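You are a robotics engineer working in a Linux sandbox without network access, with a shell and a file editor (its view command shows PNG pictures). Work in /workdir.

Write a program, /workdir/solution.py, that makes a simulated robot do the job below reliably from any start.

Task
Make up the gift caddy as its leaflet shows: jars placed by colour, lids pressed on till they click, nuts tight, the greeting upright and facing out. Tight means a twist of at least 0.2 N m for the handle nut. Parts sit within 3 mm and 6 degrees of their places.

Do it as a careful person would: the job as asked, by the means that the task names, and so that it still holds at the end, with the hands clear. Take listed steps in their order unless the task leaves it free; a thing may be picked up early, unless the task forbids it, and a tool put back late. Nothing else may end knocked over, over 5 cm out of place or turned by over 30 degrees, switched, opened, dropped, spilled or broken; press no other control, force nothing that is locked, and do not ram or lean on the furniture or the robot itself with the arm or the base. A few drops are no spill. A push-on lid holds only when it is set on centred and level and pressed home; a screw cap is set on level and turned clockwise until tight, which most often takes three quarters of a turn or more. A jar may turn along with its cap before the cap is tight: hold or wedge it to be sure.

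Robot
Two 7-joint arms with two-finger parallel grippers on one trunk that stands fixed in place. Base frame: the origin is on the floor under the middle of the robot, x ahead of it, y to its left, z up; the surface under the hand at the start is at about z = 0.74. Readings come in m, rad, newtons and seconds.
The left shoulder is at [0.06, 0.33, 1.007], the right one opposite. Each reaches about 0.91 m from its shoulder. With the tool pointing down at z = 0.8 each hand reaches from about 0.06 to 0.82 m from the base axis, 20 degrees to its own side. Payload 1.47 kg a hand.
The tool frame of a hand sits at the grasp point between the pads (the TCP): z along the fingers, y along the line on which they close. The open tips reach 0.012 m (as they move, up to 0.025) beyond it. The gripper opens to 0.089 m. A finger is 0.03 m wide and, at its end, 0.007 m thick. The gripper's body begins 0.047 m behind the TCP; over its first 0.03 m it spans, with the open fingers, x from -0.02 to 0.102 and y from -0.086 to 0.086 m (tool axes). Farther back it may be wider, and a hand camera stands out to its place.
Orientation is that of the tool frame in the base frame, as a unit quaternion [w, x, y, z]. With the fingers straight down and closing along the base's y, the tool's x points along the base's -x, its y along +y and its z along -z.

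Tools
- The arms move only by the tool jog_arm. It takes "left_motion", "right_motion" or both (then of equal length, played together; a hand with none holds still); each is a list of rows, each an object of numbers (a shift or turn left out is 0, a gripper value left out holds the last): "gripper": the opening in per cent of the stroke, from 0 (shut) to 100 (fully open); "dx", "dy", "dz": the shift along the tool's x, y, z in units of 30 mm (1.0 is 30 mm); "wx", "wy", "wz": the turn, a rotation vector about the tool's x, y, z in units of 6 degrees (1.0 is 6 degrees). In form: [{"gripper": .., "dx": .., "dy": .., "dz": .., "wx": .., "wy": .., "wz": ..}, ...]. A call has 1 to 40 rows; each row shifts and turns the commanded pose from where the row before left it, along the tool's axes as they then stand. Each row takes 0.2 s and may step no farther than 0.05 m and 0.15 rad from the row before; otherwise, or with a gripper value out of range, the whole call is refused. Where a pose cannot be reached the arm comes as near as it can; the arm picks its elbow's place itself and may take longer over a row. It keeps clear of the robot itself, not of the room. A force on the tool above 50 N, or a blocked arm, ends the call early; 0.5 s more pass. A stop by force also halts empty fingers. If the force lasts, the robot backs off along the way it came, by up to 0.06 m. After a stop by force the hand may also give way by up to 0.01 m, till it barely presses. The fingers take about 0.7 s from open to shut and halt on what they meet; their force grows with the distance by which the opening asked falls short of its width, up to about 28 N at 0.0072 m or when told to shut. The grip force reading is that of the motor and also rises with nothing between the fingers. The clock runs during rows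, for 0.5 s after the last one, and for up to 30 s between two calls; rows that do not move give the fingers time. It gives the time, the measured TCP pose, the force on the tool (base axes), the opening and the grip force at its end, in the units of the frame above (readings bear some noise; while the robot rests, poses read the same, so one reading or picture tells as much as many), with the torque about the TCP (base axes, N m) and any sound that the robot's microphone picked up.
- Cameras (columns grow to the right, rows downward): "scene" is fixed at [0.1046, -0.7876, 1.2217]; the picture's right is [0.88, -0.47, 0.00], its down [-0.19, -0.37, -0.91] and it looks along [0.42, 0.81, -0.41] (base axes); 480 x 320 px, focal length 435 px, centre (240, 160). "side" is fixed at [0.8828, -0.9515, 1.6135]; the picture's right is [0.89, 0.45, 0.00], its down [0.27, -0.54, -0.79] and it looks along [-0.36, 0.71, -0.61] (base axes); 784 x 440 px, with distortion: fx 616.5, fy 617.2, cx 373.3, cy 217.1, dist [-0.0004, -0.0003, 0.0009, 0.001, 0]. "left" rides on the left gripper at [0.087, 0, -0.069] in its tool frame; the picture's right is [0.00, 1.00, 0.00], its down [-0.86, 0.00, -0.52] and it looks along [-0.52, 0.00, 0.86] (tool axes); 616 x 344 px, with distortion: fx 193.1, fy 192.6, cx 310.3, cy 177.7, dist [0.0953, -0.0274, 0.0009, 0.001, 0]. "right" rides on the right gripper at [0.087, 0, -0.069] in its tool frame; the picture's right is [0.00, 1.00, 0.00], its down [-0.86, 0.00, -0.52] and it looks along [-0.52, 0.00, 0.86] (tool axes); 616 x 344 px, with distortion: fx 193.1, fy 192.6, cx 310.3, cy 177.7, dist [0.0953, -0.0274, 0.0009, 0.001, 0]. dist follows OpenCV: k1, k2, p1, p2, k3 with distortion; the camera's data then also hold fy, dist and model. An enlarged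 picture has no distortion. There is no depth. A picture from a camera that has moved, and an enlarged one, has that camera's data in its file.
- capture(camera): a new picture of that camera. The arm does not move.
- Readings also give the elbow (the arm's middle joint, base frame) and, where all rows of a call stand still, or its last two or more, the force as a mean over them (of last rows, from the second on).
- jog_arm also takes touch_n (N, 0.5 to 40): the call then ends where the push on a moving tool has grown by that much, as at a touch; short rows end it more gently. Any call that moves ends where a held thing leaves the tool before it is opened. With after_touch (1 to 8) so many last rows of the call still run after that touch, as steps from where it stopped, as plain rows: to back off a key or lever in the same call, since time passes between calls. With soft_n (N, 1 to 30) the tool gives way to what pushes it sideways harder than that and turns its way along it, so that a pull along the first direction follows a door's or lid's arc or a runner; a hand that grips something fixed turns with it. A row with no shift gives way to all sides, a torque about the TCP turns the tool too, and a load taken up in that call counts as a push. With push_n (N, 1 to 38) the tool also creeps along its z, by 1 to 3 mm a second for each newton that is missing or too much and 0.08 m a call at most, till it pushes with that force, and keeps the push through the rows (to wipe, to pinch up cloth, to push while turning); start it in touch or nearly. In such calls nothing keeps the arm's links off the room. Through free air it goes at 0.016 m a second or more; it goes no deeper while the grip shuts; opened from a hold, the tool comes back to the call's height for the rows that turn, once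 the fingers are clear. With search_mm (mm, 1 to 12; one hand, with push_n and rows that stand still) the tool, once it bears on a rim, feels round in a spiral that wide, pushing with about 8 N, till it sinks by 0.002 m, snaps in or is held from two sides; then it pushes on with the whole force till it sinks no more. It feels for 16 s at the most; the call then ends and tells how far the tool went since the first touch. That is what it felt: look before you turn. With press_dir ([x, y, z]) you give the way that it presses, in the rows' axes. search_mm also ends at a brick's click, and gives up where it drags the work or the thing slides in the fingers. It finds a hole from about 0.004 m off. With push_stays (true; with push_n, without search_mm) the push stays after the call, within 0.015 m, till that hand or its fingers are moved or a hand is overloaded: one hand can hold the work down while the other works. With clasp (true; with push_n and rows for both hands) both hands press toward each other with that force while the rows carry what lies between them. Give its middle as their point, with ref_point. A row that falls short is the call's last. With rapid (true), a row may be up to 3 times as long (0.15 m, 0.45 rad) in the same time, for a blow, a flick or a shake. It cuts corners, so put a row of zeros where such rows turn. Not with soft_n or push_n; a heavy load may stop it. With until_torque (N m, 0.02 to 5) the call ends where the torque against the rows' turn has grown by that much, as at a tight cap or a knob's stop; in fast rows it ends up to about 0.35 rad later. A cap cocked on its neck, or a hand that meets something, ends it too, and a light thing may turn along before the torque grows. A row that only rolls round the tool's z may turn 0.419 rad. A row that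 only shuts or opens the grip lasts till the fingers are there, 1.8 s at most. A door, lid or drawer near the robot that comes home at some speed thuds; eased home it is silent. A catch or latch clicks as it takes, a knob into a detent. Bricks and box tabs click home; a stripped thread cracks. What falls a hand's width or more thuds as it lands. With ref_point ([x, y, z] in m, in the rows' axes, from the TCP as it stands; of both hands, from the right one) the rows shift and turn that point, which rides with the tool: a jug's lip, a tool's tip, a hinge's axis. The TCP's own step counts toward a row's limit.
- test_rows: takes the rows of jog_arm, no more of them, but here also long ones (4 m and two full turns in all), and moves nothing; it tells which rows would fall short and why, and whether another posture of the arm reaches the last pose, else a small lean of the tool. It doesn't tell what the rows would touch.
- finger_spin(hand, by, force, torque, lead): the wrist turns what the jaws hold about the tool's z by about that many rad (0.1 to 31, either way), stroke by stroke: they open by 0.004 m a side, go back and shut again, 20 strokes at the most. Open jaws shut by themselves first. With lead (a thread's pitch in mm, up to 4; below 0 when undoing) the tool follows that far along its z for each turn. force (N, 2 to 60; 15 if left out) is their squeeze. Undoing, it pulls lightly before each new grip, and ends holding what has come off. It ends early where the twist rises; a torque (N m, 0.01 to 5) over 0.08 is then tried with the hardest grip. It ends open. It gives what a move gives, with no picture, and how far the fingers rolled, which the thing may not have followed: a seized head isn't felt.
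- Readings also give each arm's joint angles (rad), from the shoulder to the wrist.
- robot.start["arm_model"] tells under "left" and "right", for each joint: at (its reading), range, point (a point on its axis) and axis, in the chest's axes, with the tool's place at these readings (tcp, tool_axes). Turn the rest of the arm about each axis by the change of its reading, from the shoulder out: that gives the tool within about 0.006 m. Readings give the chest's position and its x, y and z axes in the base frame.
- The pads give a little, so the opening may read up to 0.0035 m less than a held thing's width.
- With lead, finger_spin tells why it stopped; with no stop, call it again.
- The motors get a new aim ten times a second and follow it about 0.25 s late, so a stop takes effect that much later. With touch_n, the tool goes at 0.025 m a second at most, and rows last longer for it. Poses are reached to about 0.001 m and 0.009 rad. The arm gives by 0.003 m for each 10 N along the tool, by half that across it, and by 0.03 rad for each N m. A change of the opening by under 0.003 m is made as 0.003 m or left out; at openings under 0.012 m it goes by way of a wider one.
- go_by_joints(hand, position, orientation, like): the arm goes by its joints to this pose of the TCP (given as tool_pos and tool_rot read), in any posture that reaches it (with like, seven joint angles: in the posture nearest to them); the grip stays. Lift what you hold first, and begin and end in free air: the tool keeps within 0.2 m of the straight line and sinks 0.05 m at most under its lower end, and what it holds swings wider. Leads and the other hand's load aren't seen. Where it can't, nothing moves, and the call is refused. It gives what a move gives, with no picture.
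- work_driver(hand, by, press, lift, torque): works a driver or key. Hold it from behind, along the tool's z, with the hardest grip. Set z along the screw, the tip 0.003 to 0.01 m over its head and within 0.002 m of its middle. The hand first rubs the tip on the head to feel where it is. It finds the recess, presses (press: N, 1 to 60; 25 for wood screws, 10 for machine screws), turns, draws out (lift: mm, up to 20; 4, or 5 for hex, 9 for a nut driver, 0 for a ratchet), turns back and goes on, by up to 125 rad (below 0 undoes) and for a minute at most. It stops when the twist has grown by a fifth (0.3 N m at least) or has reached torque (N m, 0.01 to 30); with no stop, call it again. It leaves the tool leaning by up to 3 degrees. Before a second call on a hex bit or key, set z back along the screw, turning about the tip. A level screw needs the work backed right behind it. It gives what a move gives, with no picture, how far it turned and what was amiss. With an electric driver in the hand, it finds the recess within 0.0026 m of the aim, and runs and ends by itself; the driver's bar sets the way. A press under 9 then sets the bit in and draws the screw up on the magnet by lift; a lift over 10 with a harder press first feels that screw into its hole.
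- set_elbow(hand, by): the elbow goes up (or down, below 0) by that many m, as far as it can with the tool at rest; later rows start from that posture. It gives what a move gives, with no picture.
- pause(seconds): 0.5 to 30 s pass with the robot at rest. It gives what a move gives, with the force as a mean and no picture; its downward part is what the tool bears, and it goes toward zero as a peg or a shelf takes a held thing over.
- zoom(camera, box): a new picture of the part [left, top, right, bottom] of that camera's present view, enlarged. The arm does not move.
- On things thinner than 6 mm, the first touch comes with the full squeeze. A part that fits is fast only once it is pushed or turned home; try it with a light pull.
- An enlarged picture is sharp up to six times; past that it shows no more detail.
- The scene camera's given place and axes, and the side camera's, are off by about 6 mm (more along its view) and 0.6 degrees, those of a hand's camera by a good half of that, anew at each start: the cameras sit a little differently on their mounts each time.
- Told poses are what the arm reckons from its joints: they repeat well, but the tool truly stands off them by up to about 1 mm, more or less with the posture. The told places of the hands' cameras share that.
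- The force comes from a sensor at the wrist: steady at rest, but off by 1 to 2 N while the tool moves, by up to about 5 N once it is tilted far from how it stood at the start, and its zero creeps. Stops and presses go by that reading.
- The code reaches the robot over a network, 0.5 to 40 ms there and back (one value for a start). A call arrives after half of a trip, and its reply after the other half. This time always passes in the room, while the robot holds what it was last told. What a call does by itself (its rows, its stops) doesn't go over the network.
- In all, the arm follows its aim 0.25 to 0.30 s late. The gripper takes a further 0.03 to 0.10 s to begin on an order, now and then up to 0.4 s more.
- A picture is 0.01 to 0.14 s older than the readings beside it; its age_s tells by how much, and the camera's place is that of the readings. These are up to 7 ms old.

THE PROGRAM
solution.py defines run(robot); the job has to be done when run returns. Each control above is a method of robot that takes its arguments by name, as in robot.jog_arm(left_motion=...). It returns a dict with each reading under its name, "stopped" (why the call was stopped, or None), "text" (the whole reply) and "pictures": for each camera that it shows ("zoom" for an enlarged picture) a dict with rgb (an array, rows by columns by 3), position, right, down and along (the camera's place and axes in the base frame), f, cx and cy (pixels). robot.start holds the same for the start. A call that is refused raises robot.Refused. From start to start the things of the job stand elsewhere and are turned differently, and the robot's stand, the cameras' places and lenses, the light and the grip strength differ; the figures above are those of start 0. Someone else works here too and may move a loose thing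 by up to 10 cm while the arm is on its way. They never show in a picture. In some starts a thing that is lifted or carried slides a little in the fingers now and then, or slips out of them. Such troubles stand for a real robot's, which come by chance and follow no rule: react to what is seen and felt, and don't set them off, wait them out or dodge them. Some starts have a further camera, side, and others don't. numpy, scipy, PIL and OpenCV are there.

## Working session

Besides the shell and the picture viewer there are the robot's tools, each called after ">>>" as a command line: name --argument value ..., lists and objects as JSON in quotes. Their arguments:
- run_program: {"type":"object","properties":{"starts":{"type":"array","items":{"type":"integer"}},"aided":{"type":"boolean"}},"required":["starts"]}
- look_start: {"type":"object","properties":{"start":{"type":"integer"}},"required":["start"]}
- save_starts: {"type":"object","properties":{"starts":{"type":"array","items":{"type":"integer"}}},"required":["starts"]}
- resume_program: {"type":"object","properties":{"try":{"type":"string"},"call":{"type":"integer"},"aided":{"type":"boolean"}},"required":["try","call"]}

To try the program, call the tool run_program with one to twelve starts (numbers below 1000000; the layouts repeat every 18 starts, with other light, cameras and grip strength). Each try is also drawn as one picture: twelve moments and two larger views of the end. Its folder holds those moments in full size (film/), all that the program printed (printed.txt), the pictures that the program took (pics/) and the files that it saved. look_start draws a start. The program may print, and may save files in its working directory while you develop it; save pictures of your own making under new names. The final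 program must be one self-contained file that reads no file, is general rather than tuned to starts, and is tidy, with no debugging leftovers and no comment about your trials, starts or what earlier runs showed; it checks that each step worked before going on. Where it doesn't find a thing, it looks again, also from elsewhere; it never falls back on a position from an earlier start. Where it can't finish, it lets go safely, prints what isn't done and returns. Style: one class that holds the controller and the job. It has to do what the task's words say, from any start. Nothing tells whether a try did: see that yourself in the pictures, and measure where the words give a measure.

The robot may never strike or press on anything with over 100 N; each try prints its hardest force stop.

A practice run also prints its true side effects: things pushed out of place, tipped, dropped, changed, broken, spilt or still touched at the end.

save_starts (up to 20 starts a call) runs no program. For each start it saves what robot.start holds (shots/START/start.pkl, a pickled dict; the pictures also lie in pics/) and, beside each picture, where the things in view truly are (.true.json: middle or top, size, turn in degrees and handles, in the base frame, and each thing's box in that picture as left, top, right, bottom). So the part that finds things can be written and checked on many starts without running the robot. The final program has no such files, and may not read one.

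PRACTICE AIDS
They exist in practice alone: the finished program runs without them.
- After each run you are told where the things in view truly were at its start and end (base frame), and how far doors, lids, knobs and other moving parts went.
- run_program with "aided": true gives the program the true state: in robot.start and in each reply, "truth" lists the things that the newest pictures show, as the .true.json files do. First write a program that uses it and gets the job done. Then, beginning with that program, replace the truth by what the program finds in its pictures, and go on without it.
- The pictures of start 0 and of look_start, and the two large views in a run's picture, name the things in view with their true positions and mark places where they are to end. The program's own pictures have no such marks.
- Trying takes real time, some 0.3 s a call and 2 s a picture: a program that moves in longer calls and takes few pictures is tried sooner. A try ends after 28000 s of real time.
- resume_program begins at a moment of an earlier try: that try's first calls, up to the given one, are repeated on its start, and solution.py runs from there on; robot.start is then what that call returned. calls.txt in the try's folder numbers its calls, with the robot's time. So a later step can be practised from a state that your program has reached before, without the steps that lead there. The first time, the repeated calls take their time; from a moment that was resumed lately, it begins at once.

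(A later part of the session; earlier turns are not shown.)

```bash
cd /workdir && cat src/p1_geom.py src/p2_parts.py
```

```text
"""Make up the gift caddy as its leaflet shows: dividers, jars, lids, bar, nuts and plaque.

Lengths are in metres, except in the tables of shapes, which are in millimetres.
A pose is a 4 x 4 matrix; a shape is a list of boxes and cylinders in the frame of its part.
"""
from collections import Counter
from functools import lru_cache
from itertools import product
from types import SimpleNamespace as Record

import cv2
import numpy as np
from scipy.spatial.transform import Rotation

MM = 0.001
UP = np.array([0.0, 0.0, 1.0])


# ---------------------------------------------------------------- poses

def turn(vector):
    return cv2.Rodrigues(np.asarray(vector, float))[0]


def turn_vector(matrix):
    return Rotation.from_matrix(matrix[:3, :3]).as_rotvec()


def pose(position=(0, 0, 0), rotation=None):
    result = np.eye(4)
    result[:3, 3] = position
    if rotation is not None:
        result[:3, :3] = rotation[:3, :3]
    return result


def spin(axis, degrees):
    """The pose that only turns about the x (0), y (1) or z (2) axis."""
    return pose(rotation=turn(np.eye(3)[axis] * np.radians(degrees)))


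def inverse(frame):
    return pose(-frame[:3, :3].T @ frame[:3, 3], frame[:3, :3].T)


def carry(frame, points):
    return np.asarray(points) @ frame[:3, :3].T + frame[:3, 3]


def nudge(six):
    return pose(six[:3], turn(six[3:]))


def lifted(frame, height):
    return pose(UP * height) @ frame


def unit(vector):
    return vector / np.maximum(np.linalg.norm(vector, axis=-1, keepdims=True), 1e-12)


def heading(frame):
    return np.degrees(np.arctan2(frame[1, 0], frame[0, 0]))


def lean(frame):
    return np.degrees(np.arccos(np.clip(frame[2, 2], -1, 1)))


def blend(a, b, share):
    return pose(a[:3, 3] + share * (b[:3, 3] - a[:3, 3]),
                a[:3, :3] @ turn(share * turn_vector(inverse(a) @ b)))


def stride(a, b, step):
    """How many rows it takes from one pose to the other, at `step` metres or 0.12 rad a row."""
    change = inverse(a) @ b
    return max(np.linalg.norm(change[:3, 3]) / step, np.linalg.norm(turn_vector(change)) / 0.12)


def straight(a, b, step):
    count = max(1, int(np.ceil(stride(a, b, step))))
    return [blend(a, b, (i + 1) / count) for i in range(count)]


# ---------------------------------------------------------------- shapes

def box(x, y, z):
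    """A box between the given limits (mm) along each axis."""
    limits = np.array([x, y, z], float) * MM
    return Record(round=False, centre=limits.mean(1), half=np.abs(limits[:, 1] - limits[:, 0]) / 2)


def cylinder(radius, z, x=0.0, y=0.0):
    """An upright cylinder (mm)."""
    solid = box((x - radius, x + radius), (y - radius, y + radius), z)
    solid.round = True
    return solid


def rim(solid, margin):
    """Points whose convex hull is the solid with a margin round it."""
    signs = np.array(list(product((-1, 1), repeat=3)), float)
    if solid.round:
        signs = np.array([(np.cos(a), np.sin(a), z) for a in np.radians(range(0, 360, 20)) for z in (-1, 1)])
    return solid.centre + signs * (solid.half + margin)


def distance_to(shape, points):
    """Signed distance from each point to the shape."""
    result = np.full(points.shape[:-1], np.inf)
    for solid in shape:
        off = points - solid.centre
        out = np.abs(off) - solid.half
        if solid.round:
            out = np.stack([np.hypot(off[..., 0], off[..., 1]) - solid.half[0], out[..., 2]], -1)
        result = np.minimum(result, np.linalg.norm(np.maximum(out, 0), axis=-1) + np.minimum(out.max(-1), 0))
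    return result


def hides(shape, points, eye):
    """Which points the shape hides from the eye (both in the shape's frame)."""
    ray = eye - points
    ray[np.abs(ray) < 1e-9] = 1e-9
    hidden = np.zeros(len(points), bool)
    for solid in shape:
        off, half = points - solid.centre, solid.half - 0.1 * MM
        a, b = (-half - off) / ray, (half - off) / ray
        near, far = np.minimum(a, b).max(1), np.maximum(a, b).min(1)
        if solid.round:
            square = (ray[:, :2] ** 2).sum(1)
            middle = -(off[:, :2] * ray[:, :2]).sum(1) / square
            spread = middle ** 2 - ((off[:, :2] ** 2).sum(1) - half[0] ** 2) / square
            root = np.sqrt(np.maximum(spread, 0))
            near, far = np.maximum(near, middle - root), np.minimum(far, middle + root)
        hidden |= (near < far) & (far > 0) & (near < 1)
    return hidden


def sharp_edges(shape, step):
    """Points along the shape's outer edges, and the edges' directions."""
    points, tangents, first, second = [], [], [], []
    for solid in shape:
        if solid.round:
            angle = np.linspace(0, 2 * np.pi, max(16, int(2 * np.pi * solid.half[0] / step)), endpoint=False)
            outward = np.stack([np.cos(angle), np.sin(angle), 0 * angle], 1)
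            for side in (-1, 1):
                points.append(solid.centre + outward * solid.half[0] + side * solid.half[2] * UP)
                tangents.append(np.cross(UP, outward))
                first.append(outward)
                second.append(np.tile(side * UP, (len(angle), 1)))
            continue
        for axis, s, t in product(range(3), (-1, 1), (-1, 1)):
            along, a, b = np.roll(np.eye(3), -axis, 0)
            count = max(3 if step < 2 * MM else 1, int(2 * solid.half[axis] / step))
            share = (np.arange(count)[:, None] + 0.5) / count * 2 - 1
            points.append(solid.centre + (share * along + s * a + t * b) * solid.half)
            for table, row in ((tangents, along), (first, s * a), (second, t * b)):
                table.append(np.tile(row, (count, 1)))
    points, tangents, first, second = map(np.vstack, (points, tangents, first, second))
    free = np.ones(len(points), bool)
    for s, t in ((1, 1), (1, -1), (-1, 1)):
        free &= distance_to(shape, points + 0.2 * MM * (s * first + t * second)) > 0
    return points[free], tangents[free]


def outline(shape, eye, step):
    """Points along the sides of the shape's cylinders as the eye sees them."""
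    points = [np.zeros((0, 3))]
    for solid in shape:
        off = eye - solid.centre
        reach = np.hypot(off[0], off[1])
        if solid.round and reach > 1.2 * solid.half[0]:
            count = max(1, int(2 * solid.half[2] / step))
            heights = ((np.arange(count)[:, None] + 0.5) / count * 2 - 1) * solid.half[2]
            for side in (-1, 1):
                angle = np.arctan2(off[1], off[0]) + side * np.arccos(solid.half[0] / reach)
                points.append(solid.centre + solid.half[0] * np.array([np.cos(angle), np.sin(angle), 0]) + heights * UP)
    points = np.vstack(points)
    return points, np.tile(UP, (len(points), 1))


def faces(solid, counts, top=True):
    """Points spread over a solid's sides and top, each in a row with the face's normal there."""
    rows = [(np.arange(count) + 0.5) / count * 2 - 1 for count in counts]
    if solid.round:
        ring = [np.array([np.cos(a), np.sin(a), 0]) for a in np.pi * rows[0]]
        found = [(out + z * UP, out) for out in ring for z in rows[2]]
        found += [(r * out + UP, UP) for out in ring for r in (0.45, 0.8) if top]
    else:
        found = [(np.insert(place, axis, side), side * np.eye(3)[axis]) for axis in range(3) for side in (-1, 1)
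                 for place in product(*(row for i, row in enumerate(rows) if i != axis))]
    return np.array([(*(solid.centre + place * solid.half), *normal) for place, normal in found], np.float32)


def fringe(solid, counts, margin):
    """Points that show beside a solid, `margin` mm off its sides, each with the way from which it is seen so."""
    sides = [row for row in faces(solid, (*counts[:2], 1)) if not row[5]]
    return np.array([(*(row[:3] + row[3:] * margin * MM + side * solid.half[2] * UP), *unit(0.4 * UP - side * row[3:]))
                     for row in sides for side in (-1, 1)], np.float32)


def model(shape, drawn=None, step=3.0, **more):
    """What is known of a kind of thing: its bulk, and the shape whose edges show in pictures."""
    drawn = shape if drawn is None else drawn
    low = np.min([solid.centre - solid.half for solid in shape], 0)
    high = np.max([solid.centre + solid.half for solid in shape], 0)
    return Record(shape=shape, drawn=drawn, step=step * MM, edges=sharp_edges(drawn, step * MM),
                  hull=sharp_edges(shape, max(step, 5.0) * MM)[0], middle=(low + high) / 2, half=(high - low) / 2,
                  corners=np.array(list(product(*zip(low, high)))), **more)


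def gap(mover, frame, obstacles, enough=0.03):
    """The least distance from a model at this pose to the obstacles (model, pose), up to `enough`."""
    least = enough
    for other, place in obstacles:
        there = inverse(place) @ frame
        if (np.abs(carry(there, mover.middle) - other.middle) - other.half - np.abs(there[:3, :3]) @ mover.half).max() > least:
            continue
        for points, solid, change in ((mover.hull, other, there), (other.hull, mover, inverse(there))):
            points = carry(change, points)
            points = points[(np.abs(points - solid.middle) < solid.half + max(least, 0)).all(1)]
            if len(points):
                least = min(least, distance_to(solid.shape, points).min())
    return least


# The caddy's frame: origin under the middle of the tray, x from the plaque's side to the back, z up.
FLOOR, POST_TOP, STUD_TOP, STUD_Y, RIB_Y = 8.0, 124.5, 146.0, 108.0, 34.0


def caddy_shape():
    shape = [box((-73, 73), (-112, 112), (0, FLOOR)), box((-81, -73), (-40, 40), (6.7, 9.7))]
    for s in (-1, 1):
        shape += [box((s * 67.1, s * 72.9), (-112, 112), (0, 36)), box((-67.1, 67.1), (s * 100.1, s * 112), (0, 36)),
                  box((-15.8, 15.8), (s * 103.8, s * 111.9), (36, POST_TOP)),
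                  cylinder(2.7, (POST_TOP, STUD_TOP), y=s * STUD_Y),
                  box((-81, -78.1), (s * 30.3, s * 40), (9.7, 36.4)), box((-78.1, -72.9), (s * 35.6, s * 40), (9.7, 36.4))]
        for t in (-1, 1):
            shape.append(box((t * 2.75, t * 6.15), (s * 95.3, s * 100.1), (FLOOR, 32.4)))
            shape += [box((s * 62.3, s * 67.1), (y + t * 2.75, y + t * 6.15), (FLOOR, 32.4)) for y in (-RIB_Y, RIB_Y)]
    return shape


def plate_shape(length, height, notches=(), notch_z=(0, 0)):
    """An upright plate, 4 mm thick along x."""
    rest = (0, notch_z[0]) if notch_z[0] else (notch_z[1], height)
    limits = [-length / 2, *(y + side for y in notches for side in (-2.5, 2.5)), length / 2]
    return [box((-2, 2), limits[i:i + 2], rest if i % 2 else (0, height)) for i in range(len(limits) - 1)]


def rack_shape(spacing):
    return [box((s * 2.6, s * 10.6), (t * spacing - 6, t * spacing + 6), (0, 8)) for s in (-1, 1) for t in (-1, 1)]


def tip_reach(width):
    """How far the finger tips reach beyond the TCP at this opening; they swing on links of 55 mm."""
    return np.sqrt(0.055 ** 2 - (width / 2 - 0.0089) ** 2) - 0.030


@lru_cache(maxsize=None)
def hand_model(width_mm):
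    tip, pad = tip_reach(width_mm * MM) / MM, width_mm / 2
    shape = [box((-24, 32), (-53, 53), (-80, -46)), box((-38, 38), (-53, 53), (-150, -80)),
             cylinder(48, (-290, -150)), box((-59, -30), (-17, 17), (-121, -77)),
             box((74, 109), (-13, 13), (-100, -66)), box((37, 85), (-7, 7), (-126, -86))]
    for s in (-1, 1):
        shape += [box((-16, 16), (s * pad, s * (pad + 6.5)), (tip - 42, tip)),
                  box((-10, 10), (s * (pad + 6.5), s * (pad + 12.5)), (tip - 42, tip - 7)),
                  box((-16, 16), (s * pad, s * (pad + 17)), (-60, tip - 39)),
                  box((-9, 9), (s * (pad + 17), s * (pad + 32)), (-85, tip - 45)),
                  box((-9, 9), (s * (pad + 32), s * (54 + 0.38 * width_mm)), (-90, tip - 53))]
    return model(shape, step=6)


def hand_at(width):
    return hand_model(round(width / MM))


BOARD_TOP, TABLE_TOP = 0.752, 0.740
LABEL_Z = (17.0, 43.0)


def plain(solid, counts, margin, step, colour, around=None, shape=None, holes=()):
    """The model of a thing that has one colour all over. A hole is drawn as a flat disc."""
    shape = shape or [solid]
    return model(shape, shape + list(holes), step, painted=[(colour, faces(solid, counts))],
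                 beside=[(around or colour, fringe(solid, counts, margin))])


def leaflet_model():
    """The leaflet's sheet, known by the two dark pictures in its lowest row."""
    def spread(ys, zs):
        return np.array([(0, y * MM, z * MM, -1, 0, 0) for y in ys for z in zs], np.float32)

    return model([box((0, 4), (-210, 210), (0, 330))], step=10,
                 painted=[("warm", spread((-140, -120, -100, -80, -60, 75, 95, 115), (30, 45, 60, 72)))],
                 beside=[("warm", np.vstack([spread((-190, -170, -30, 0, 30, 165, 190), (20, 45, 70)),
                                             spread(range(-180, 181, 40), (3, 96))]))])


def jar_model(colour):
    label = cylinder(26.1, LABEL_Z)
    rolls = faces(cylinder(21, (0, 57)), (9, 1, 0))
    neck = cylinder(23.5, (49.5, 59.5))
    return model([cylinder(26, (0, 49.5)), neck], [label, neck, cylinder(21.8, (59, 59.75))], 1.5, beside=[],
                 painted=[(colour, faces(label, (18, 1, 4), top=False)), (colour + " rolls", rolls)])


JARS = ("yellow jar", "green jar", "orange jar")
PLATES = ("short divider", "long divider", "plaque")
MODELS = {
    "board": plain(box((-170, 170), (-378, 378), (-12, 0)), (9, 20, 1), 10, 8, "warm", "tan"),
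    "caddy": plain(box((-73, 73), (-112, 112), (0, 36)), (7, 10, 1), 9, 2.5, "brown", shape=caddy_shape()),
    "leaflet": leaflet_model(),
    "holder": plain(box((-81, -73), (-40, 40), (7, 10)), (2, 12, 1), 10, 3, "brass"),
    "short divider": model(plate_shape(132.6, 36, [0], (18, 36)), step=1.5),
    "long divider": model(plate_shape(198, 36, [-RIB_Y, RIB_Y], (0, 18.5)), step=1.5),
    "plaque": model(plate_shape(70, 44), step=1.5),
    **{kind: jar_model(kind.split()[0]) for kind in JARS},
    "lid": plain(cylinder(27, (0, 14)), (12, 1, 1), 5, 1.5, "red"),
    "bar": plain(box((-12, 12), (-121, 121), (0, 12)), (2, 14, 1), 6, 1.5, "brown",
                 holes=[cylinder(3.5, (11, 12.25), y=y) for y in (-STUD_Y, STUD_Y)]),
    "nut": plain(cylinder(13.8, (0, 14)), (10, 1, 2), 4, 1.0, "brass", holes=[cylinder(3.4, (13, 14.25))]),
}

# The table's front and right edges are given in the board's frame, and so are the racks with the plates that they hold.
TABLE = model([box((-192, 400), (-404, 800), (-40, -12))], step=40)
RACKS = [(kind, pose((x * MM, y * MM, 0)), model(rack_shape(spacing))) for kind, x, y, spacing in (
    ("short divider", -4.5, -240, 46.5), ("short divider", 60.5, -240, 46.5),
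    ("long divider", 125.5, -260, 70), ("plaque", -79.5, -200, 21.5))]

# The ranges of hue (degrees) and saturation that make up each colour, after the white balance.
COLOURS = {
    "warm": [(-30, 65, 0.2, 1)],
    "tan": [(25, 42, 0.22, 0.6)],
    "brown": [(-20, 23, 0.12, 0.62), (8, 25, 0.62, 1)],
    "red": [(-30, 7, 0.3, 1), (-45, -2, 0.08, 0.3)],
    "brass": [(35, 64, 0.55, 1)],
    "yellow": [(36, 50, 0.68, 1)],
    "orange": [(14, 27, 0.76, 1)],
    "green": [(75, 150, 0.28, 1)],
    "yellow rolls": [(24, 35, 0.55, 1)],
    "orange rolls": [(10, 23, 0.55, 1)],
    "green rolls": [(41, 66, 0.36, 0.75)],
}

# The hand camera as it is told to sit in the tool's frame, and a tool that points straight down.
MOUNT = pose((0.087, 0, -0.069), np.array([[0, 1, 0], [-0.8558, 0, -0.5173], [-0.5173, 0, 0.8558]]).T)
MOUNT[:3, :3] = Rotation.from_matrix(MOUNT[:3, :3]).as_matrix()
DOWN = spin(1, 180)
STROKE = 0.0888
FULL_STRETCH = 0.645
HANDS = ("left", "right")
OTHER = {"left": "right", "right": "left"}
PARKED = {"left": pose((0.40, 0.42, 1.04)) @ spin(2, 180) @ DOWN, "right": pose((0.38, -0.40, 1.04)) @ spin(2, 180) @ DOWN}
SAFE_Z = BOARD_TOP + 0.165
NARROW, WIDE, BACK = 0.007, 0.012, 0.015  # The fingers' slack in and outside the caddy; how far they back off.
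ROUND = (*JARS, "lid", "nut")


def at(x, y, z, yaw=0):
    return pose(np.array([x, y, z]) * MM) @ spin(2, yaw)


# The leaflet's steps: each part's kind, its place in the caddy's frame, and how far (mm) it slides down into it.
CELLS = [(kind, x, y) for kind, y in zip(JARS, (68, 0, -68)) for x in (-34.3, 34.3)]
STEPS = [
    [("short divider", at(0, y, FLOOR, 90), 28) for y in (RIB_Y, -RIB_Y)],
    [("long divider", at(0, 0, FLOOR), 36)],
    [(kind, at(x, y, FLOOR), 36) for kind, x, y in CELLS],
    [("lid", at(0, 0, 50), 10) for _ in CELLS],
    [("bar", at(0, 0, POST_TOP), STUD_TOP - POST_TOP)],
    [("nut", at(0, y, POST_TOP + 12), STUD_TOP - POST_TOP - 12) for y in (STUD_Y, -STUD_Y)],
    [("plaque", at(-75.55, 0, 9.7), 27)],
]


# ---------------------------------------------------------------- grasps

@lru_cache(maxsize=None)
def grasps(kind):
    """The ways to hold a thing, best first: the tool's pose in the thing's frame, and the width between the pads.

    Each comes from the height (mm) of the finger tips, their offset along the thing, and the tool's tilt
    about the line on which they close.
    """
    if kind in JARS:
        ways = [(39, 0, 0)] + [(height, 0, side * tilt) for side in (-1, 1) for height, tilt in
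                               ((42, 10), (33, 20), (29, 32), (27, 45), (27, 56), (30, 75), (30, 90))]
    elif kind in ("lid", "nut"):
        ways = [(3, 0, 0), (5, 0, 0)] + [(2 + tilt / 4, 0, side * tilt) for side in (-1, 1) for tilt in (10, 20)]
    elif kind == "bar":
        ways = [(height + abs(tilt) / 4, offset, tilt) for height in (2.5, 6) for offset in (-40, 0, 40, 70)
                for tilt in (0, -10, 10, -20, 20) if height + abs(tilt) / 4 < 9]
    elif kind == "plaque":
        ways = [(36.5 + abs(tilt) / 6, offset, tilt) for offset in (-31, 31) for tilt in (0, -12, 12)]
    else:
        offsets = (0, -20, 20, -38, 38) if kind == "short divider" else (0, -10, 10, -66, 66)
        ways = [(19, offset, tilt) for offset in offsets for tilt in (0, -13, 13, -25, 25, -36, 36)]
    half = MODELS[kind].half
    width, found = 2 * half[0], []
    for (height, offset, tilt), yaw in product(ways, (90, -90) if kind == "plaque" else (90,)):
        frame = at(0, offset, height, yaw) @ spin(1, tilt) @ DOWN @ pose((0, 0, -tip_reach(width)))
        wanted = 40 if kind == "bar" else 0
        cost = abs(tilt) / 15 + abs(offset - wanted) / 30 + abs(height - ways[0][0]) / 8
        if gap(hand_at(width + 0.012), frame, [(MODELS[kind], pose())]) > 0.004:
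            found.append(Record(name=len(found), frame=frame, width=width, tilt=tilt, cost=cost))
    return sorted(found, key=lambda grasp: grasp.cost)


def symmetries(kind):
    """The turns about its z that leave a thing as it was."""
    return [spin(2, yaw) for yaw in range(0, 360, 10 if kind in ROUND else 360 if kind == "plaque" else 180)]


# ---------------------------------------------------------------- the arms' joints

def arm_chain(told, chest):
    """The arm's joint axes and tool pose with all joints at zero, in the base frame."""
    points, axes = carry(chest, told["point"]), unit(np.array(told["axis"]) @ chest[:3, :3].T)
    tool = chest @ pose(told["tcp"], Rotation.from_matrix(np.array(told["tool_axes"]).T).as_matrix())
    for i, angle in enumerate(told["at"]):
        back = pose(points[i]) @ pose(rotation=turn(-angle * axes[i])) @ pose(-points[i])
        points[i + 1:], axes[i + 1:], tool = carry(back, points[i + 1:]), axes[i + 1:] @ back[:3, :3].T, back @ tool
    return Record(points=points, axes=axes, tool=tool, limits=np.array(told["range"]))


def forward(chain, angles):
    """The tool's pose, and each joint's point and axis, at these joint angles."""
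    rotation, shift, points, axes = np.eye(3), np.zeros(3), [], []
    for point, axis, angle in zip(chain.points, chain.axes, angles):
        points.append(rotation @ point + shift)
        axes.append(rotation @ axis)
        rotation = rotation @ turn(axis * angle)
        shift = points[-1] - rotation @ point
    return pose(shift, rotation) @ chain.tool, np.array(points), np.array(axes)


def stretch(chain, goal):
    """How far the wrist's last bend lies from the shoulder with the tool at this pose."""
    wrist = carry(goal, (0, 0, -0.247)) - chain.points[0]
    return np.linalg.norm(wrist - 0.076 * unit(wrist - (wrist @ goal[:3, 2]) * goal[:3, 2]))


def joints_for(chain, goal):
    """Joint angles that reach the pose with the elbow up and some travel to spare, or None."""
    if not 0.15 < stretch(chain, goal) < FULL_STRETCH:
        return None
    wrist = carry(goal, (0, 0, -0.247)) - chain.points[0]
    sense = chain.axes[0][2]
    angles = np.array([sense * np.arctan2(wrist[1], wrist[0]), 0.2, 0, 1.6, 0, 1.3, 0])
    left_over = inverse(forward(chain, angles)[0]) @ goal
    angles[6] = sense * np.radians(heading(left_over))
    for _ in range(25):
        tool, points, axes = forward(chain, angles)
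        miss = np.r_[goal[:3, 3] - tool[:3, 3], 0.3 * cv2.Rodrigues(goal[:3, :3] @ tool[:3, :3].T)[0].ravel()]
        if np.linalg.norm(miss) < 2e-4:
            angles[6] = (angles[6] + np.pi) % (2 * np.pi) - np.pi
            spare = np.minimum(angles - chain.limits[:, 0], chain.limits[:, 1] - angles)
            sound = spare.min() > 0.25 and angles[3] > 0.68 and angles[5] > 0.25 and abs(angles[0]) < 1.5
            return angles if sound else None
        slopes = np.vstack([np.cross(axes, tool[:3, 3] - points).T, 0.3 * axes.T])
        slopes[:, 2] = 0
        change = slopes.T @ np.linalg.solve(slopes @ slopes.T + 1e-4 * np.eye(6), miss)
        angles = angles + change * min(1, 0.5 / np.abs(change).max())
    return None
```

```bash
cd /workdir && cat src/p3_fit.py src/p4_find.py
```

```text
# ---------------------------------------------------------------- fitting shapes to pictures

def make_view(shot, hand, tool, mount, opening, gains):
    """An undistorted picture with its camera's pose and the pixels that the hand itself leaves free."""
    rgb = np.asarray(shot["rgb"])
    tone = cv2.GaussianBlur(np.sqrt(rgb.astype(np.float32) / 255 + 0.02), (0, 0), 0.7)
    grain = max(float(np.median(np.linalg.norm(np.diff(tone, axis=1), axis=2))), 0.002)
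    view = Record(rgb=rgb, tone=tone, grain=grain, f=shot["f"], centre=np.array([shot["cx"], shot["cy"]]) - 0.5,
                  hand=hand, tool=tool, camera=tool @ mount, free=np.ones(rgb.shape[:2], np.uint8), gains=gains, tints={})
    body = hand_at(opening + 0.002).shape
    for solid in [body[0], *body[6:]]:
        corners = carry(inverse(mount), rim(solid, 1.5 * MM))
        cv2.fillConvexPoly(view.free, cv2.convexHull(np.round(project(view, corners)).astype(np.int32)), 0)
    return view


def project(view, points):
    """Pixel places of points that are given in the camera's frame."""
    return points[..., :2] / np.maximum(points[..., 2:], 0.01) * view.f + view.centre


def sample(image, pixels):
    flat = pixels.reshape(-1, 2).astype(np.float32)
    padded = np.resize(flat, (len(flat) // 1000 + 1, 1000, 2))
    values = cv2.remap(image, padded, None, cv2.INTER_LINEAR, borderMode=cv2.BORDER_REPLICATE)
    return values.reshape(-1, *image.shape[2:])[:len(flat)].reshape(*pixels.shape[:-1], *image.shape[2:])


def shown(view, pixels, margin=4):
    """Which pixels lie in the picture and not on the hand."""
    inside = ((pixels > margin) & (pixels < np.array(view.rgb.shape[1::-1]) - 1 - margin)).all(-1)
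    return inside & (sample(view.free, pixels) > 0)


def unhidden(view, points, others):
    """Which points (base frame) lie in the picture with neither the hand nor the other things before them."""
    local = carry(inverse(view.camera), points)
    seen = shown(view, project(view, local)) & (local[:, 2] > 0.02)
    for other, frame in others:
        back = inverse(frame)
        seen[seen] = ~hides(other.shape, carry(back, points[seen]), carry(back, view.camera[:3, 3]))
    return seen


def visible_edges(model, frame, view, others):
    """The model's edge points and their directions, as far as the view shows them."""
    eye = carry(inverse(frame), view.camera[:3, 3])
    sides = outline(model.drawn, eye, model.step)
    points, tangents = (np.vstack(pair) for pair in zip(model.edges, sides))
    seen = ~hides(model.drawn, points, eye)
    seen &= np.linalg.norm(np.cross(unit(eye - points), tangents), axis=1) > 0.15
    seen[seen] = unhidden(view, carry(frame, points[seen]), others)
    return points[seen], tangents[seen]


def edge_normals(view, to_camera, points, tangents):
    pixels = project(view, carry(to_camera, points))
    along = unit(project(view, carry(to_camera, points + 0.1 * MM * tangents)) - pixels)
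    return pixels, along[..., ::-1] * (1, -1)


def nearest_edges(view, pixels, normals, reach):
    """For each pixel, how far along its normal the picture's edge lies, and how clear that is (0 to 1)."""
    steps = np.arange(-np.ceil(2 * reach) - 2, np.ceil(2 * reach) + 2.1, 0.5)
    line = pixels[:, None] + normals[:, None] * steps[:, None]
    along = normals[:, None, ::-1] * (-1, 1)
    profile = sum(sample(view.tone, line + shift * along) for shift in (-1.5, 0, 1.5)) / 3
    slope = np.linalg.norm(profile[:, 2:] - profile[:, :-2], axis=2)
    before, middle, after = slope[:, :-2], slope[:, 1:-1], slope[:, 2:]
    steps = steps[2:-2]
    clear = np.clip(middle / (middle + 4 * view.grain) * 1.25 - 0.25, 0, 1)
    best = ((middle >= before) & (middle > after)) * np.sqrt(middle) * clear * np.exp(-0.5 * (steps / reach) ** 2)
    at = np.arange(len(pixels)), best.argmax(1)
    fine = 0.25 * (after[at] - before[at]) / np.maximum(2 * middle[at] - before[at] - after[at], 1e-6)
    return steps[at[1]] + np.clip(fine, -0.5, 0.5), clear[at] * (best[at] > 0)


def fit_edges(sightings, placed, spread, reaches):
    """Adjust some figures till the models' edges lie on the pictures' edges.

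    sightings: (view, model, other things) for each picture; placed(figures) gives for each of them the poses
    of the camera and of the model. The figures start at zero and are expected within `spread` of it; each
    round looks for edges within its reach (mm).
    Returns the figures and, for each sighting, the share of the model's edges that were found.
    """
    spread = np.asarray(spread, float)
    figures = np.zeros(len(spread))
    for reach in reaches:
        marks = []
        for (view, model, others), (camera, frame) in zip(sightings, placed(figures)):
            view = Record(**{**vars(view), "camera": camera})
            points, tangents = visible_edges(model, frame, view, others)
            pixels, normals = edge_normals(view, inverse(camera) @ frame, points, tangents)
            per_mm = view.f * MM / max(carry(inverse(camera) @ frame, model.middle)[2], 0.05)
            fine = max(1.0, 0.3 * per_mm)
            offsets, clear = nearest_edges(view, pixels, normals, max(fine, reach * per_mm))
            marks.append(Record(view=view, points=points, normals=normals / fine, clear=clear,
                                goals=pixels + normals * offsets[:, None],
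                                reach=np.full(len(points), max(1.0, reach * per_mm / fine))))

        def misses(values):
            return [((project(m.view, carry(inverse(camera) @ frame, m.points)) - m.goals) * m.normals).sum(1)
                    for m, (camera, frame) in zip(marks, placed(values))]

        miss = np.concatenate(misses(figures))
        clear, reach = np.concatenate([m.clear for m in marks]), np.concatenate([m.reach for m in marks])
        slopes = np.stack([(np.concatenate(misses(figures + 1e-5 * row)) - miss) / 1e-5
                           for row in np.eye(len(spread))], 1)
        change = np.zeros(len(spread))
        for scale in np.geomspace(reach, np.maximum(0.4, reach / 4), 6) if len(miss) else ():
            weight = 0.25 * clear / (1 + ((miss + slopes @ change) / scale) ** 2) ** 2 / scale ** 2
            change = -np.linalg.solve((slopes.T * weight) @ slopes + np.diag(spread ** -2.0),
                                      (slopes.T * weight) @ miss + figures / spread ** 2)
        figures = figures + change
    found = [np.mean((np.abs(miss) < 1.0) & (m.clear > 0.25)) if len(miss) >= 10 else np.nan
             for m, miss in zip(marks, misses(figures))]
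    return figures, np.array(found)


def fit_pose(model, frame, views, others, shift, twist, reaches=(4, 3, 2, 1, 0.5), axes=None):
    """The pose near the given one that suits the views best, and the share of its edges that were found.

    It is expected within `shift` (mm) along and `twist` (degrees) about each of the base's or the given axes.
    """
    pivot = pose(carry(frame, model.middle), axes)

    def moved(figures):
        return pivot @ nudge(figures) @ inverse(pivot) @ frame

    figures, found = fit_edges([(view, model, others) for view in views],
                               lambda values: [(view.camera, moved(values)) for view in views],
                               np.r_[np.array(shift) * MM, np.radians(twist)], reaches)
    return moved(figures), 0.0 if np.isnan(found).all() else float(np.nanmean(found))


def fit_mount(views, caddy, others):
    """How the camera truly sits on the hand, from its views of the caddy. Also the caddy's pose and the share found."""
    def solved(figures):
        return MOUNT @ nudge(figures[:6]), caddy @ nudge(figures[6:])

    def placed(figures):
        mount, frame = solved(figures)
        return [(view.tool @ mount, frame) for view in views]

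    spread = np.r_[np.full(3, 4 * MM), np.full(3, 0.012), 8 * MM, 8 * MM, 0.02 * MM, 0.001, 0.001, 0.03]
    figures, found = fit_edges([(view, MODELS["caddy"], others) for view in views], placed, spread,
                               (7, 6, 5, 4, 3, 2, 1, 0.5, 0.3))
    return *solved(figures), float(np.min(np.nan_to_num(found)))


# ---------------------------------------------------------------- finding things by their colours

def white_balance(rgb):
    """Gains for red, green and blue that make the grey parts of the picture neutral."""
    pixels = np.asarray(rgb)[::2, ::2].reshape(-1, 3).astype(np.float32)
    pixels = pixels[(pixels.min(1) > 60) & (pixels.max(1) < 245)]
    gains = np.ones(3, np.float32)
    for tolerance in (0.25, 0.15, 0.1, 0.07):
        balanced = pixels * gains
        grey = pixels[balanced.min(1) > (1 - tolerance) * balanced.max(1)]
        if len(grey) > 100:
            gains = 1 / np.median(grey / grey.mean(1, keepdims=True), 0)
    return gains


def tint(view, colour, blur=1):
    """A mask of the pixels that have the colour, blurred by so many pixels."""
    if (colour, blur) not in view.tints:
        balanced = cv2.GaussianBlur(view.rgb.astype(np.float32), (0, 0), 0.8) * view.gains / 255
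        hue, saturation, value = cv2.split(cv2.cvtColor(balanced, cv2.COLOR_RGB2HSV))
        mask = np.any([((hue - first) % 360 < last - first) & (saturation >= least) & (saturation <= most)
                       for first, last, least, most in COLOURS[colour]], 0) & (value > 0.06)
        view.tints[colour, blur] = cv2.GaussianBlur(mask.astype(np.float32), (0, 0), blur)
    return view.tints[colour, blur]


def blinded(view, others):
    """The view without the pixels that the other things take up."""
    free = view.free.copy()
    for other, frame in others:
        for solid in other.shape:
            corners = carry(inverse(view.camera) @ frame, rim(solid, 2 * MM))
            if corners[:, 2].min() > 0.02:
                cv2.fillConvexPoly(free, cv2.convexHull(np.round(project(view, corners)).astype(np.int32)), 0)
    return Record(**{**vars(view), "free": free})


def coloured_share(patches, frames, views, blur):
    """For each pose, the share of the patches' points that the views show in the patches' colours."""
    hits, seen = np.zeros((2, len(frames)))
    for view, (colour, rows) in product(views, patches):
        change = (inverse(view.camera) @ frames).astype(np.float32)
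        points, normals = (rows[:, i:i + 3] @ change[:, :3, :3].transpose(0, 2, 1) for i in (0, 3))
        points += change[:, None, :3, 3]
        pixels = project(view, points)
        weight = np.clip(-(normals * unit(points)).sum(2) - 0.15, 0, 1) * shown(view, pixels, 1) * (points[..., 2] > 0.02)
        width = np.clip(round(blur * view.f / np.linalg.norm(change[:, :3, 3], axis=1).mean()), 1, 12)
        hits += (weight * sample(tint(view, colour, int(width)), pixels)).sum(1)
        seen += weight.sum(1)
    return hits / (seen + 0.02 * sum(len(rows) for _, rows in patches) + 1e-6)


def agreement(model, frames, views, blur=MM):
    """For each pose, how much more the views show the model's colours on it than beside it (up to 1)."""
    frames = np.asarray(frames)
    return coloured_share(model.painted, frames, views, blur) - 0.7 * coloured_share(model.beside, frames, views, blur)


def seeds(model, views, middle, reach, step):
    """Places on a grid round the middle, at the middle's height, where the views show the model's colour."""
    offsets = np.mgrid[-reach:reach:step, -reach:reach:step].reshape(2, -1).T
    places = middle + np.c_[offsets, np.zeros(len(offsets))]
    hits, seen = np.zeros(len(places)), np.zeros(len(places))
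    for view in views:
        local = carry(inverse(view.camera), places)
        pixels = project(view, local)
        width = int(view.f * min(model.half[0], 0.026) / np.linalg.norm(view.camera[:3, 3] - middle)) * 2 + 1
        weight = shown(view, pixels, 1) & (local[:, 2] > 0.02)
        mask = sum(tint(view, colour) for colour, _ in model.painted) * view.free
        hits += weight * sample(cv2.blur(mask, (width, width)), pixels)
        seen += weight
    return places[hits > 0.25 * seen]


def climb(model, frame, views, step, angle):
    """Slide and turn the pose on its support till its colour agrees best. Returns it with its agreement."""
    for _ in range(5):
        middle = carry(frame, model.middle)
        tries = [pose(middle + (x, y, 0)) @ spin(2, turned) @ pose(-middle) @ frame
                 for x, y, turned in product((0, -step, step), (0, -step, step), (0, -angle, angle) if angle else (0,))]
        scores = agreement(model, tries, views, step / 3)
        frame, step, angle = tries[scores.argmax()], step * 0.6, angle * 0.6
    return frame, scores.max()


def beyond(board, points):
    """How far each point lies outside the board, along the board's x and y."""
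    return np.abs(carry(inverse(board), points)[..., :2]) - MODELS["board"].half[:2]


def support(board, points, overhang=0.0):
    """The height of what lies under each point: the board or the table."""
    return np.where(beyond(board, points).max(-1) < overhang, BOARD_TOP, TABLE_TOP) if board is not None else BOARD_TOP


def attitudes(kind):
    """The ways in which a thing of this kind rests on a level surface."""
    if kind in JARS:
        return [pose()] + [pose((0, 0, 0.026)) @ spin(2, yaw) @ spin(1, 90) for yaw in range(0, 180, 20)]
    yaws = {"board": range(-15, 16, 5), "caddy": range(0, 180, 10), "bar": range(0, 180, 5)}
    return [spin(2, yaw) for yaw in yaws.get(kind, (0,))]


def candidates(kind, views, middle, reach, board, count=1):
    """Up to `count` poses near the middle where the views show such a thing, each with its agreement."""
    model = MODELS[kind]
    step = float(np.clip(0.2 * model.half[0], 0.004, 0.014))
    places = seeds(model, views, np.r_[middle[:2], BOARD_TOP + model.middle[2]], reach, step)
    frames = np.zeros((0, 4, 4))
    for attitude in attitudes(kind):
        turned = np.tile(attitude, (len(places), 1, 1))
        turned[:, :2, 3] = places[:, :2] - carry(attitude, model.middle)[:2]
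        turned[:, 2, 3] += support(board, places, 0.008)
        frames = np.vstack([frames, turned])
    scores = [score for first in range(0, len(frames), 2000)
              for score in agreement(model, frames[first:first + 2000], views, step / 2)]
    frames, found = frames[np.argsort(scores)[::-1]], []
    while len(frames) and len(found) < count:
        frame, score = climb(model, frames[0], views, step, 90 / len(attitudes(kind)) if len(attitudes(kind)) > 1 else 0)
        found.append((frame, score))
        middles = frames[:, :3, :3] @ model.middle + frames[:, :3, 3]
        frames = frames[np.linalg.norm(middles - carry(frame, model.middle), axis=1) > 1.6 * model.half[:2].max()]
    return found


def tipped(model, frame, board):
    """The pose of a flat thing that has tipped over the board's edge onto the table, or None where it cannot."""
    outside = beyond(board, carry(frame, model.middle))
    axis = int(outside.argmax())
    outward = board[:3, axis] * np.sign(carry(inverse(board), frame[:3, 3])[axis])
    edge = board[:3, 3] + outward * MODELS["board"].half[axis]
    overhang = ((carry(frame, model.hull) - edge) @ outward).max()
    if outside.max() < -0.005 or overhang > 2 * model.half[0] + 0.02:
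        return None
    angle = np.arcsin(min((BOARD_TOP - TABLE_TOP) / max(overhang, MM), 0.6))
    hinge = pose(edge, turn(np.cross(UP, outward) * angle)) @ pose(-edge)
    result = hinge @ lifted(frame, BOARD_TOP - frame[2, 3])
    return pose((carry(frame, model.middle) - carry(result, model.middle)) * (1, 1, 0)) @ result


def mouth_first(frame, views):
    """Above 0 if a lying jar's z points to its mouth: the label's large letters stand on that side."""
    heights = np.linspace(1, 9, 9)[:, None, None] * MM * UP
    ring = np.array([(np.cos(a), np.sin(a), 0) for a in np.radians(range(0, 360, 3))])
    balance = 0.0
    for view in views:
        change = inverse(view.camera) @ frame
        facing = -(unit(carry(change, 0.026 * ring + MODELS[JARS[0]].middle)) * (ring @ change[:3, :3].T)).sum(1)
        for side in (-1, 1):
            pixels = project(view, carry(change, 0.026 * ring[facing > 0.4] + (np.mean(LABEL_Z) * MM * UP + side * heights)))
            tones = sample(view.tone, pixels)
            balance += side * (np.maximum(np.linalg.norm(np.diff(tones, axis=1), axis=2) - 2 * view.grain, 0)
                               * shown(view, pixels)[:, 1:]).sum()
    return balance


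def settle(kind, frame, views, others, board):
    """The exact pose of a thing that rests near the given pose, and the share of its edges that show there."""
    model = MODELS[kind]
    outside = beyond(board, carry(frame, model.middle)).max()
    level = (4, 4, 0.3), (0.01, 0.01, 6)
    if kind in JARS:
        frame, found = fit_pose(model, frame, views, others, *level)
        if lean(frame) > 45 and mouth_first(frame, views) < 0:
            frame = frame @ pose(model.middle) @ spin(0, 180) @ pose(-model.middle)
        return frame, found
    frame = pose(frame[:3, 3] * (1, 1, 0), spin(2, heading(frame)))
    fits = [fit_pose(model, lifted(frame, height), views, others, *level)
            for height, possible in ((BOARD_TOP, outside < 0.006), (TABLE_TOP, outside > 0.006)) if possible]
    leaning = tipped(model, lifted(frame, BOARD_TOP), board)
    if leaning is not None:
        fits.append(fit_pose(model, leaning, views, others, (4, 4, 1.5), (4, 4, 4)))
    return max(fits, key=lambda fit: fit[1])


def find_parts(views, wanted, middle, reach, others, board):
    """The loose parts near the middle, as (kind, pose), up to the wanted number of each kind."""
    found = []
    for group in ((*JARS, "lid"), ("bar", "nut")):
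        taken = others + [(MODELS[kind], frame) for kind, frame in found]
        rest = [blinded(view, taken) for view in views]
        offers = []
        for kind in (kind for kind in group if wanted.get(kind)):
            for frame, score in candidates(kind, rest, middle, reach, board, wanted[kind] + 1):
                if score > 0.22:
                    frame, share = settle(kind, frame, views, taken, board)
                    offers.append((score + share, kind, frame))
        for quality, kind, frame in sorted(offers, key=lambda offer: -offer[0]):
            taken = others + [(MODELS[kind], frame) for kind, frame in found]
            if quality > 0.8 and sum(kind == other for other, _ in found) < wanted[kind] \
                    and gap(MODELS[kind], frame, taken) > -0.005:
                found.append((kind, frame))
    return found


def find_leaflet(views, board):
    """The pose of the leaflet that leans behind the board, or None."""
    frames = [board @ pose((x, y, TABLE_TOP - BOARD_TOP)) @ spin(2, yaw) @ spin(1, 29)
              for x in np.arange(0.17, 0.3, 0.012) for y in np.arange(-0.12, 0.22, 0.012) for yaw in range(-20, 21, 5)]
    model = MODELS["leaflet"]
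    frame, score = climb(model, frames[agreement(model, frames, views, 0.006).argmax()], views, 0.008, 2)
    return frame if score > 0.5 else None


def find_plates(views, wanted, racks, others):
    """The plates that stand in the racks, as (kind, pose), up to the wanted number of each kind."""
    offers = []
    for rack, kind in product(racks, PLATES):
        if wanted.get(kind) and rack.model.half[1] < MODELS[kind].half[1] and (kind == "plaque") == (rack is racks[-1]):
            frame, found = fit_pose(MODELS[kind], rack.frame, views, others, (1, 4, 0.01), (0.01, 0.01, 1),
                                    (3, 2, 1, 0.5), rack.frame)
            offers.append((found, kind, frame))
    found = []
    for share, kind, frame in sorted(offers, key=lambda offer: -offer[0]):
        if share > 0.5 and sum(kind == other for other, _ in found) < wanted[kind] \
                and gap(MODELS[kind], frame, [(MODELS[other], place) for other, place in found]) > 0:
            found.append((kind, frame))
    return found
```

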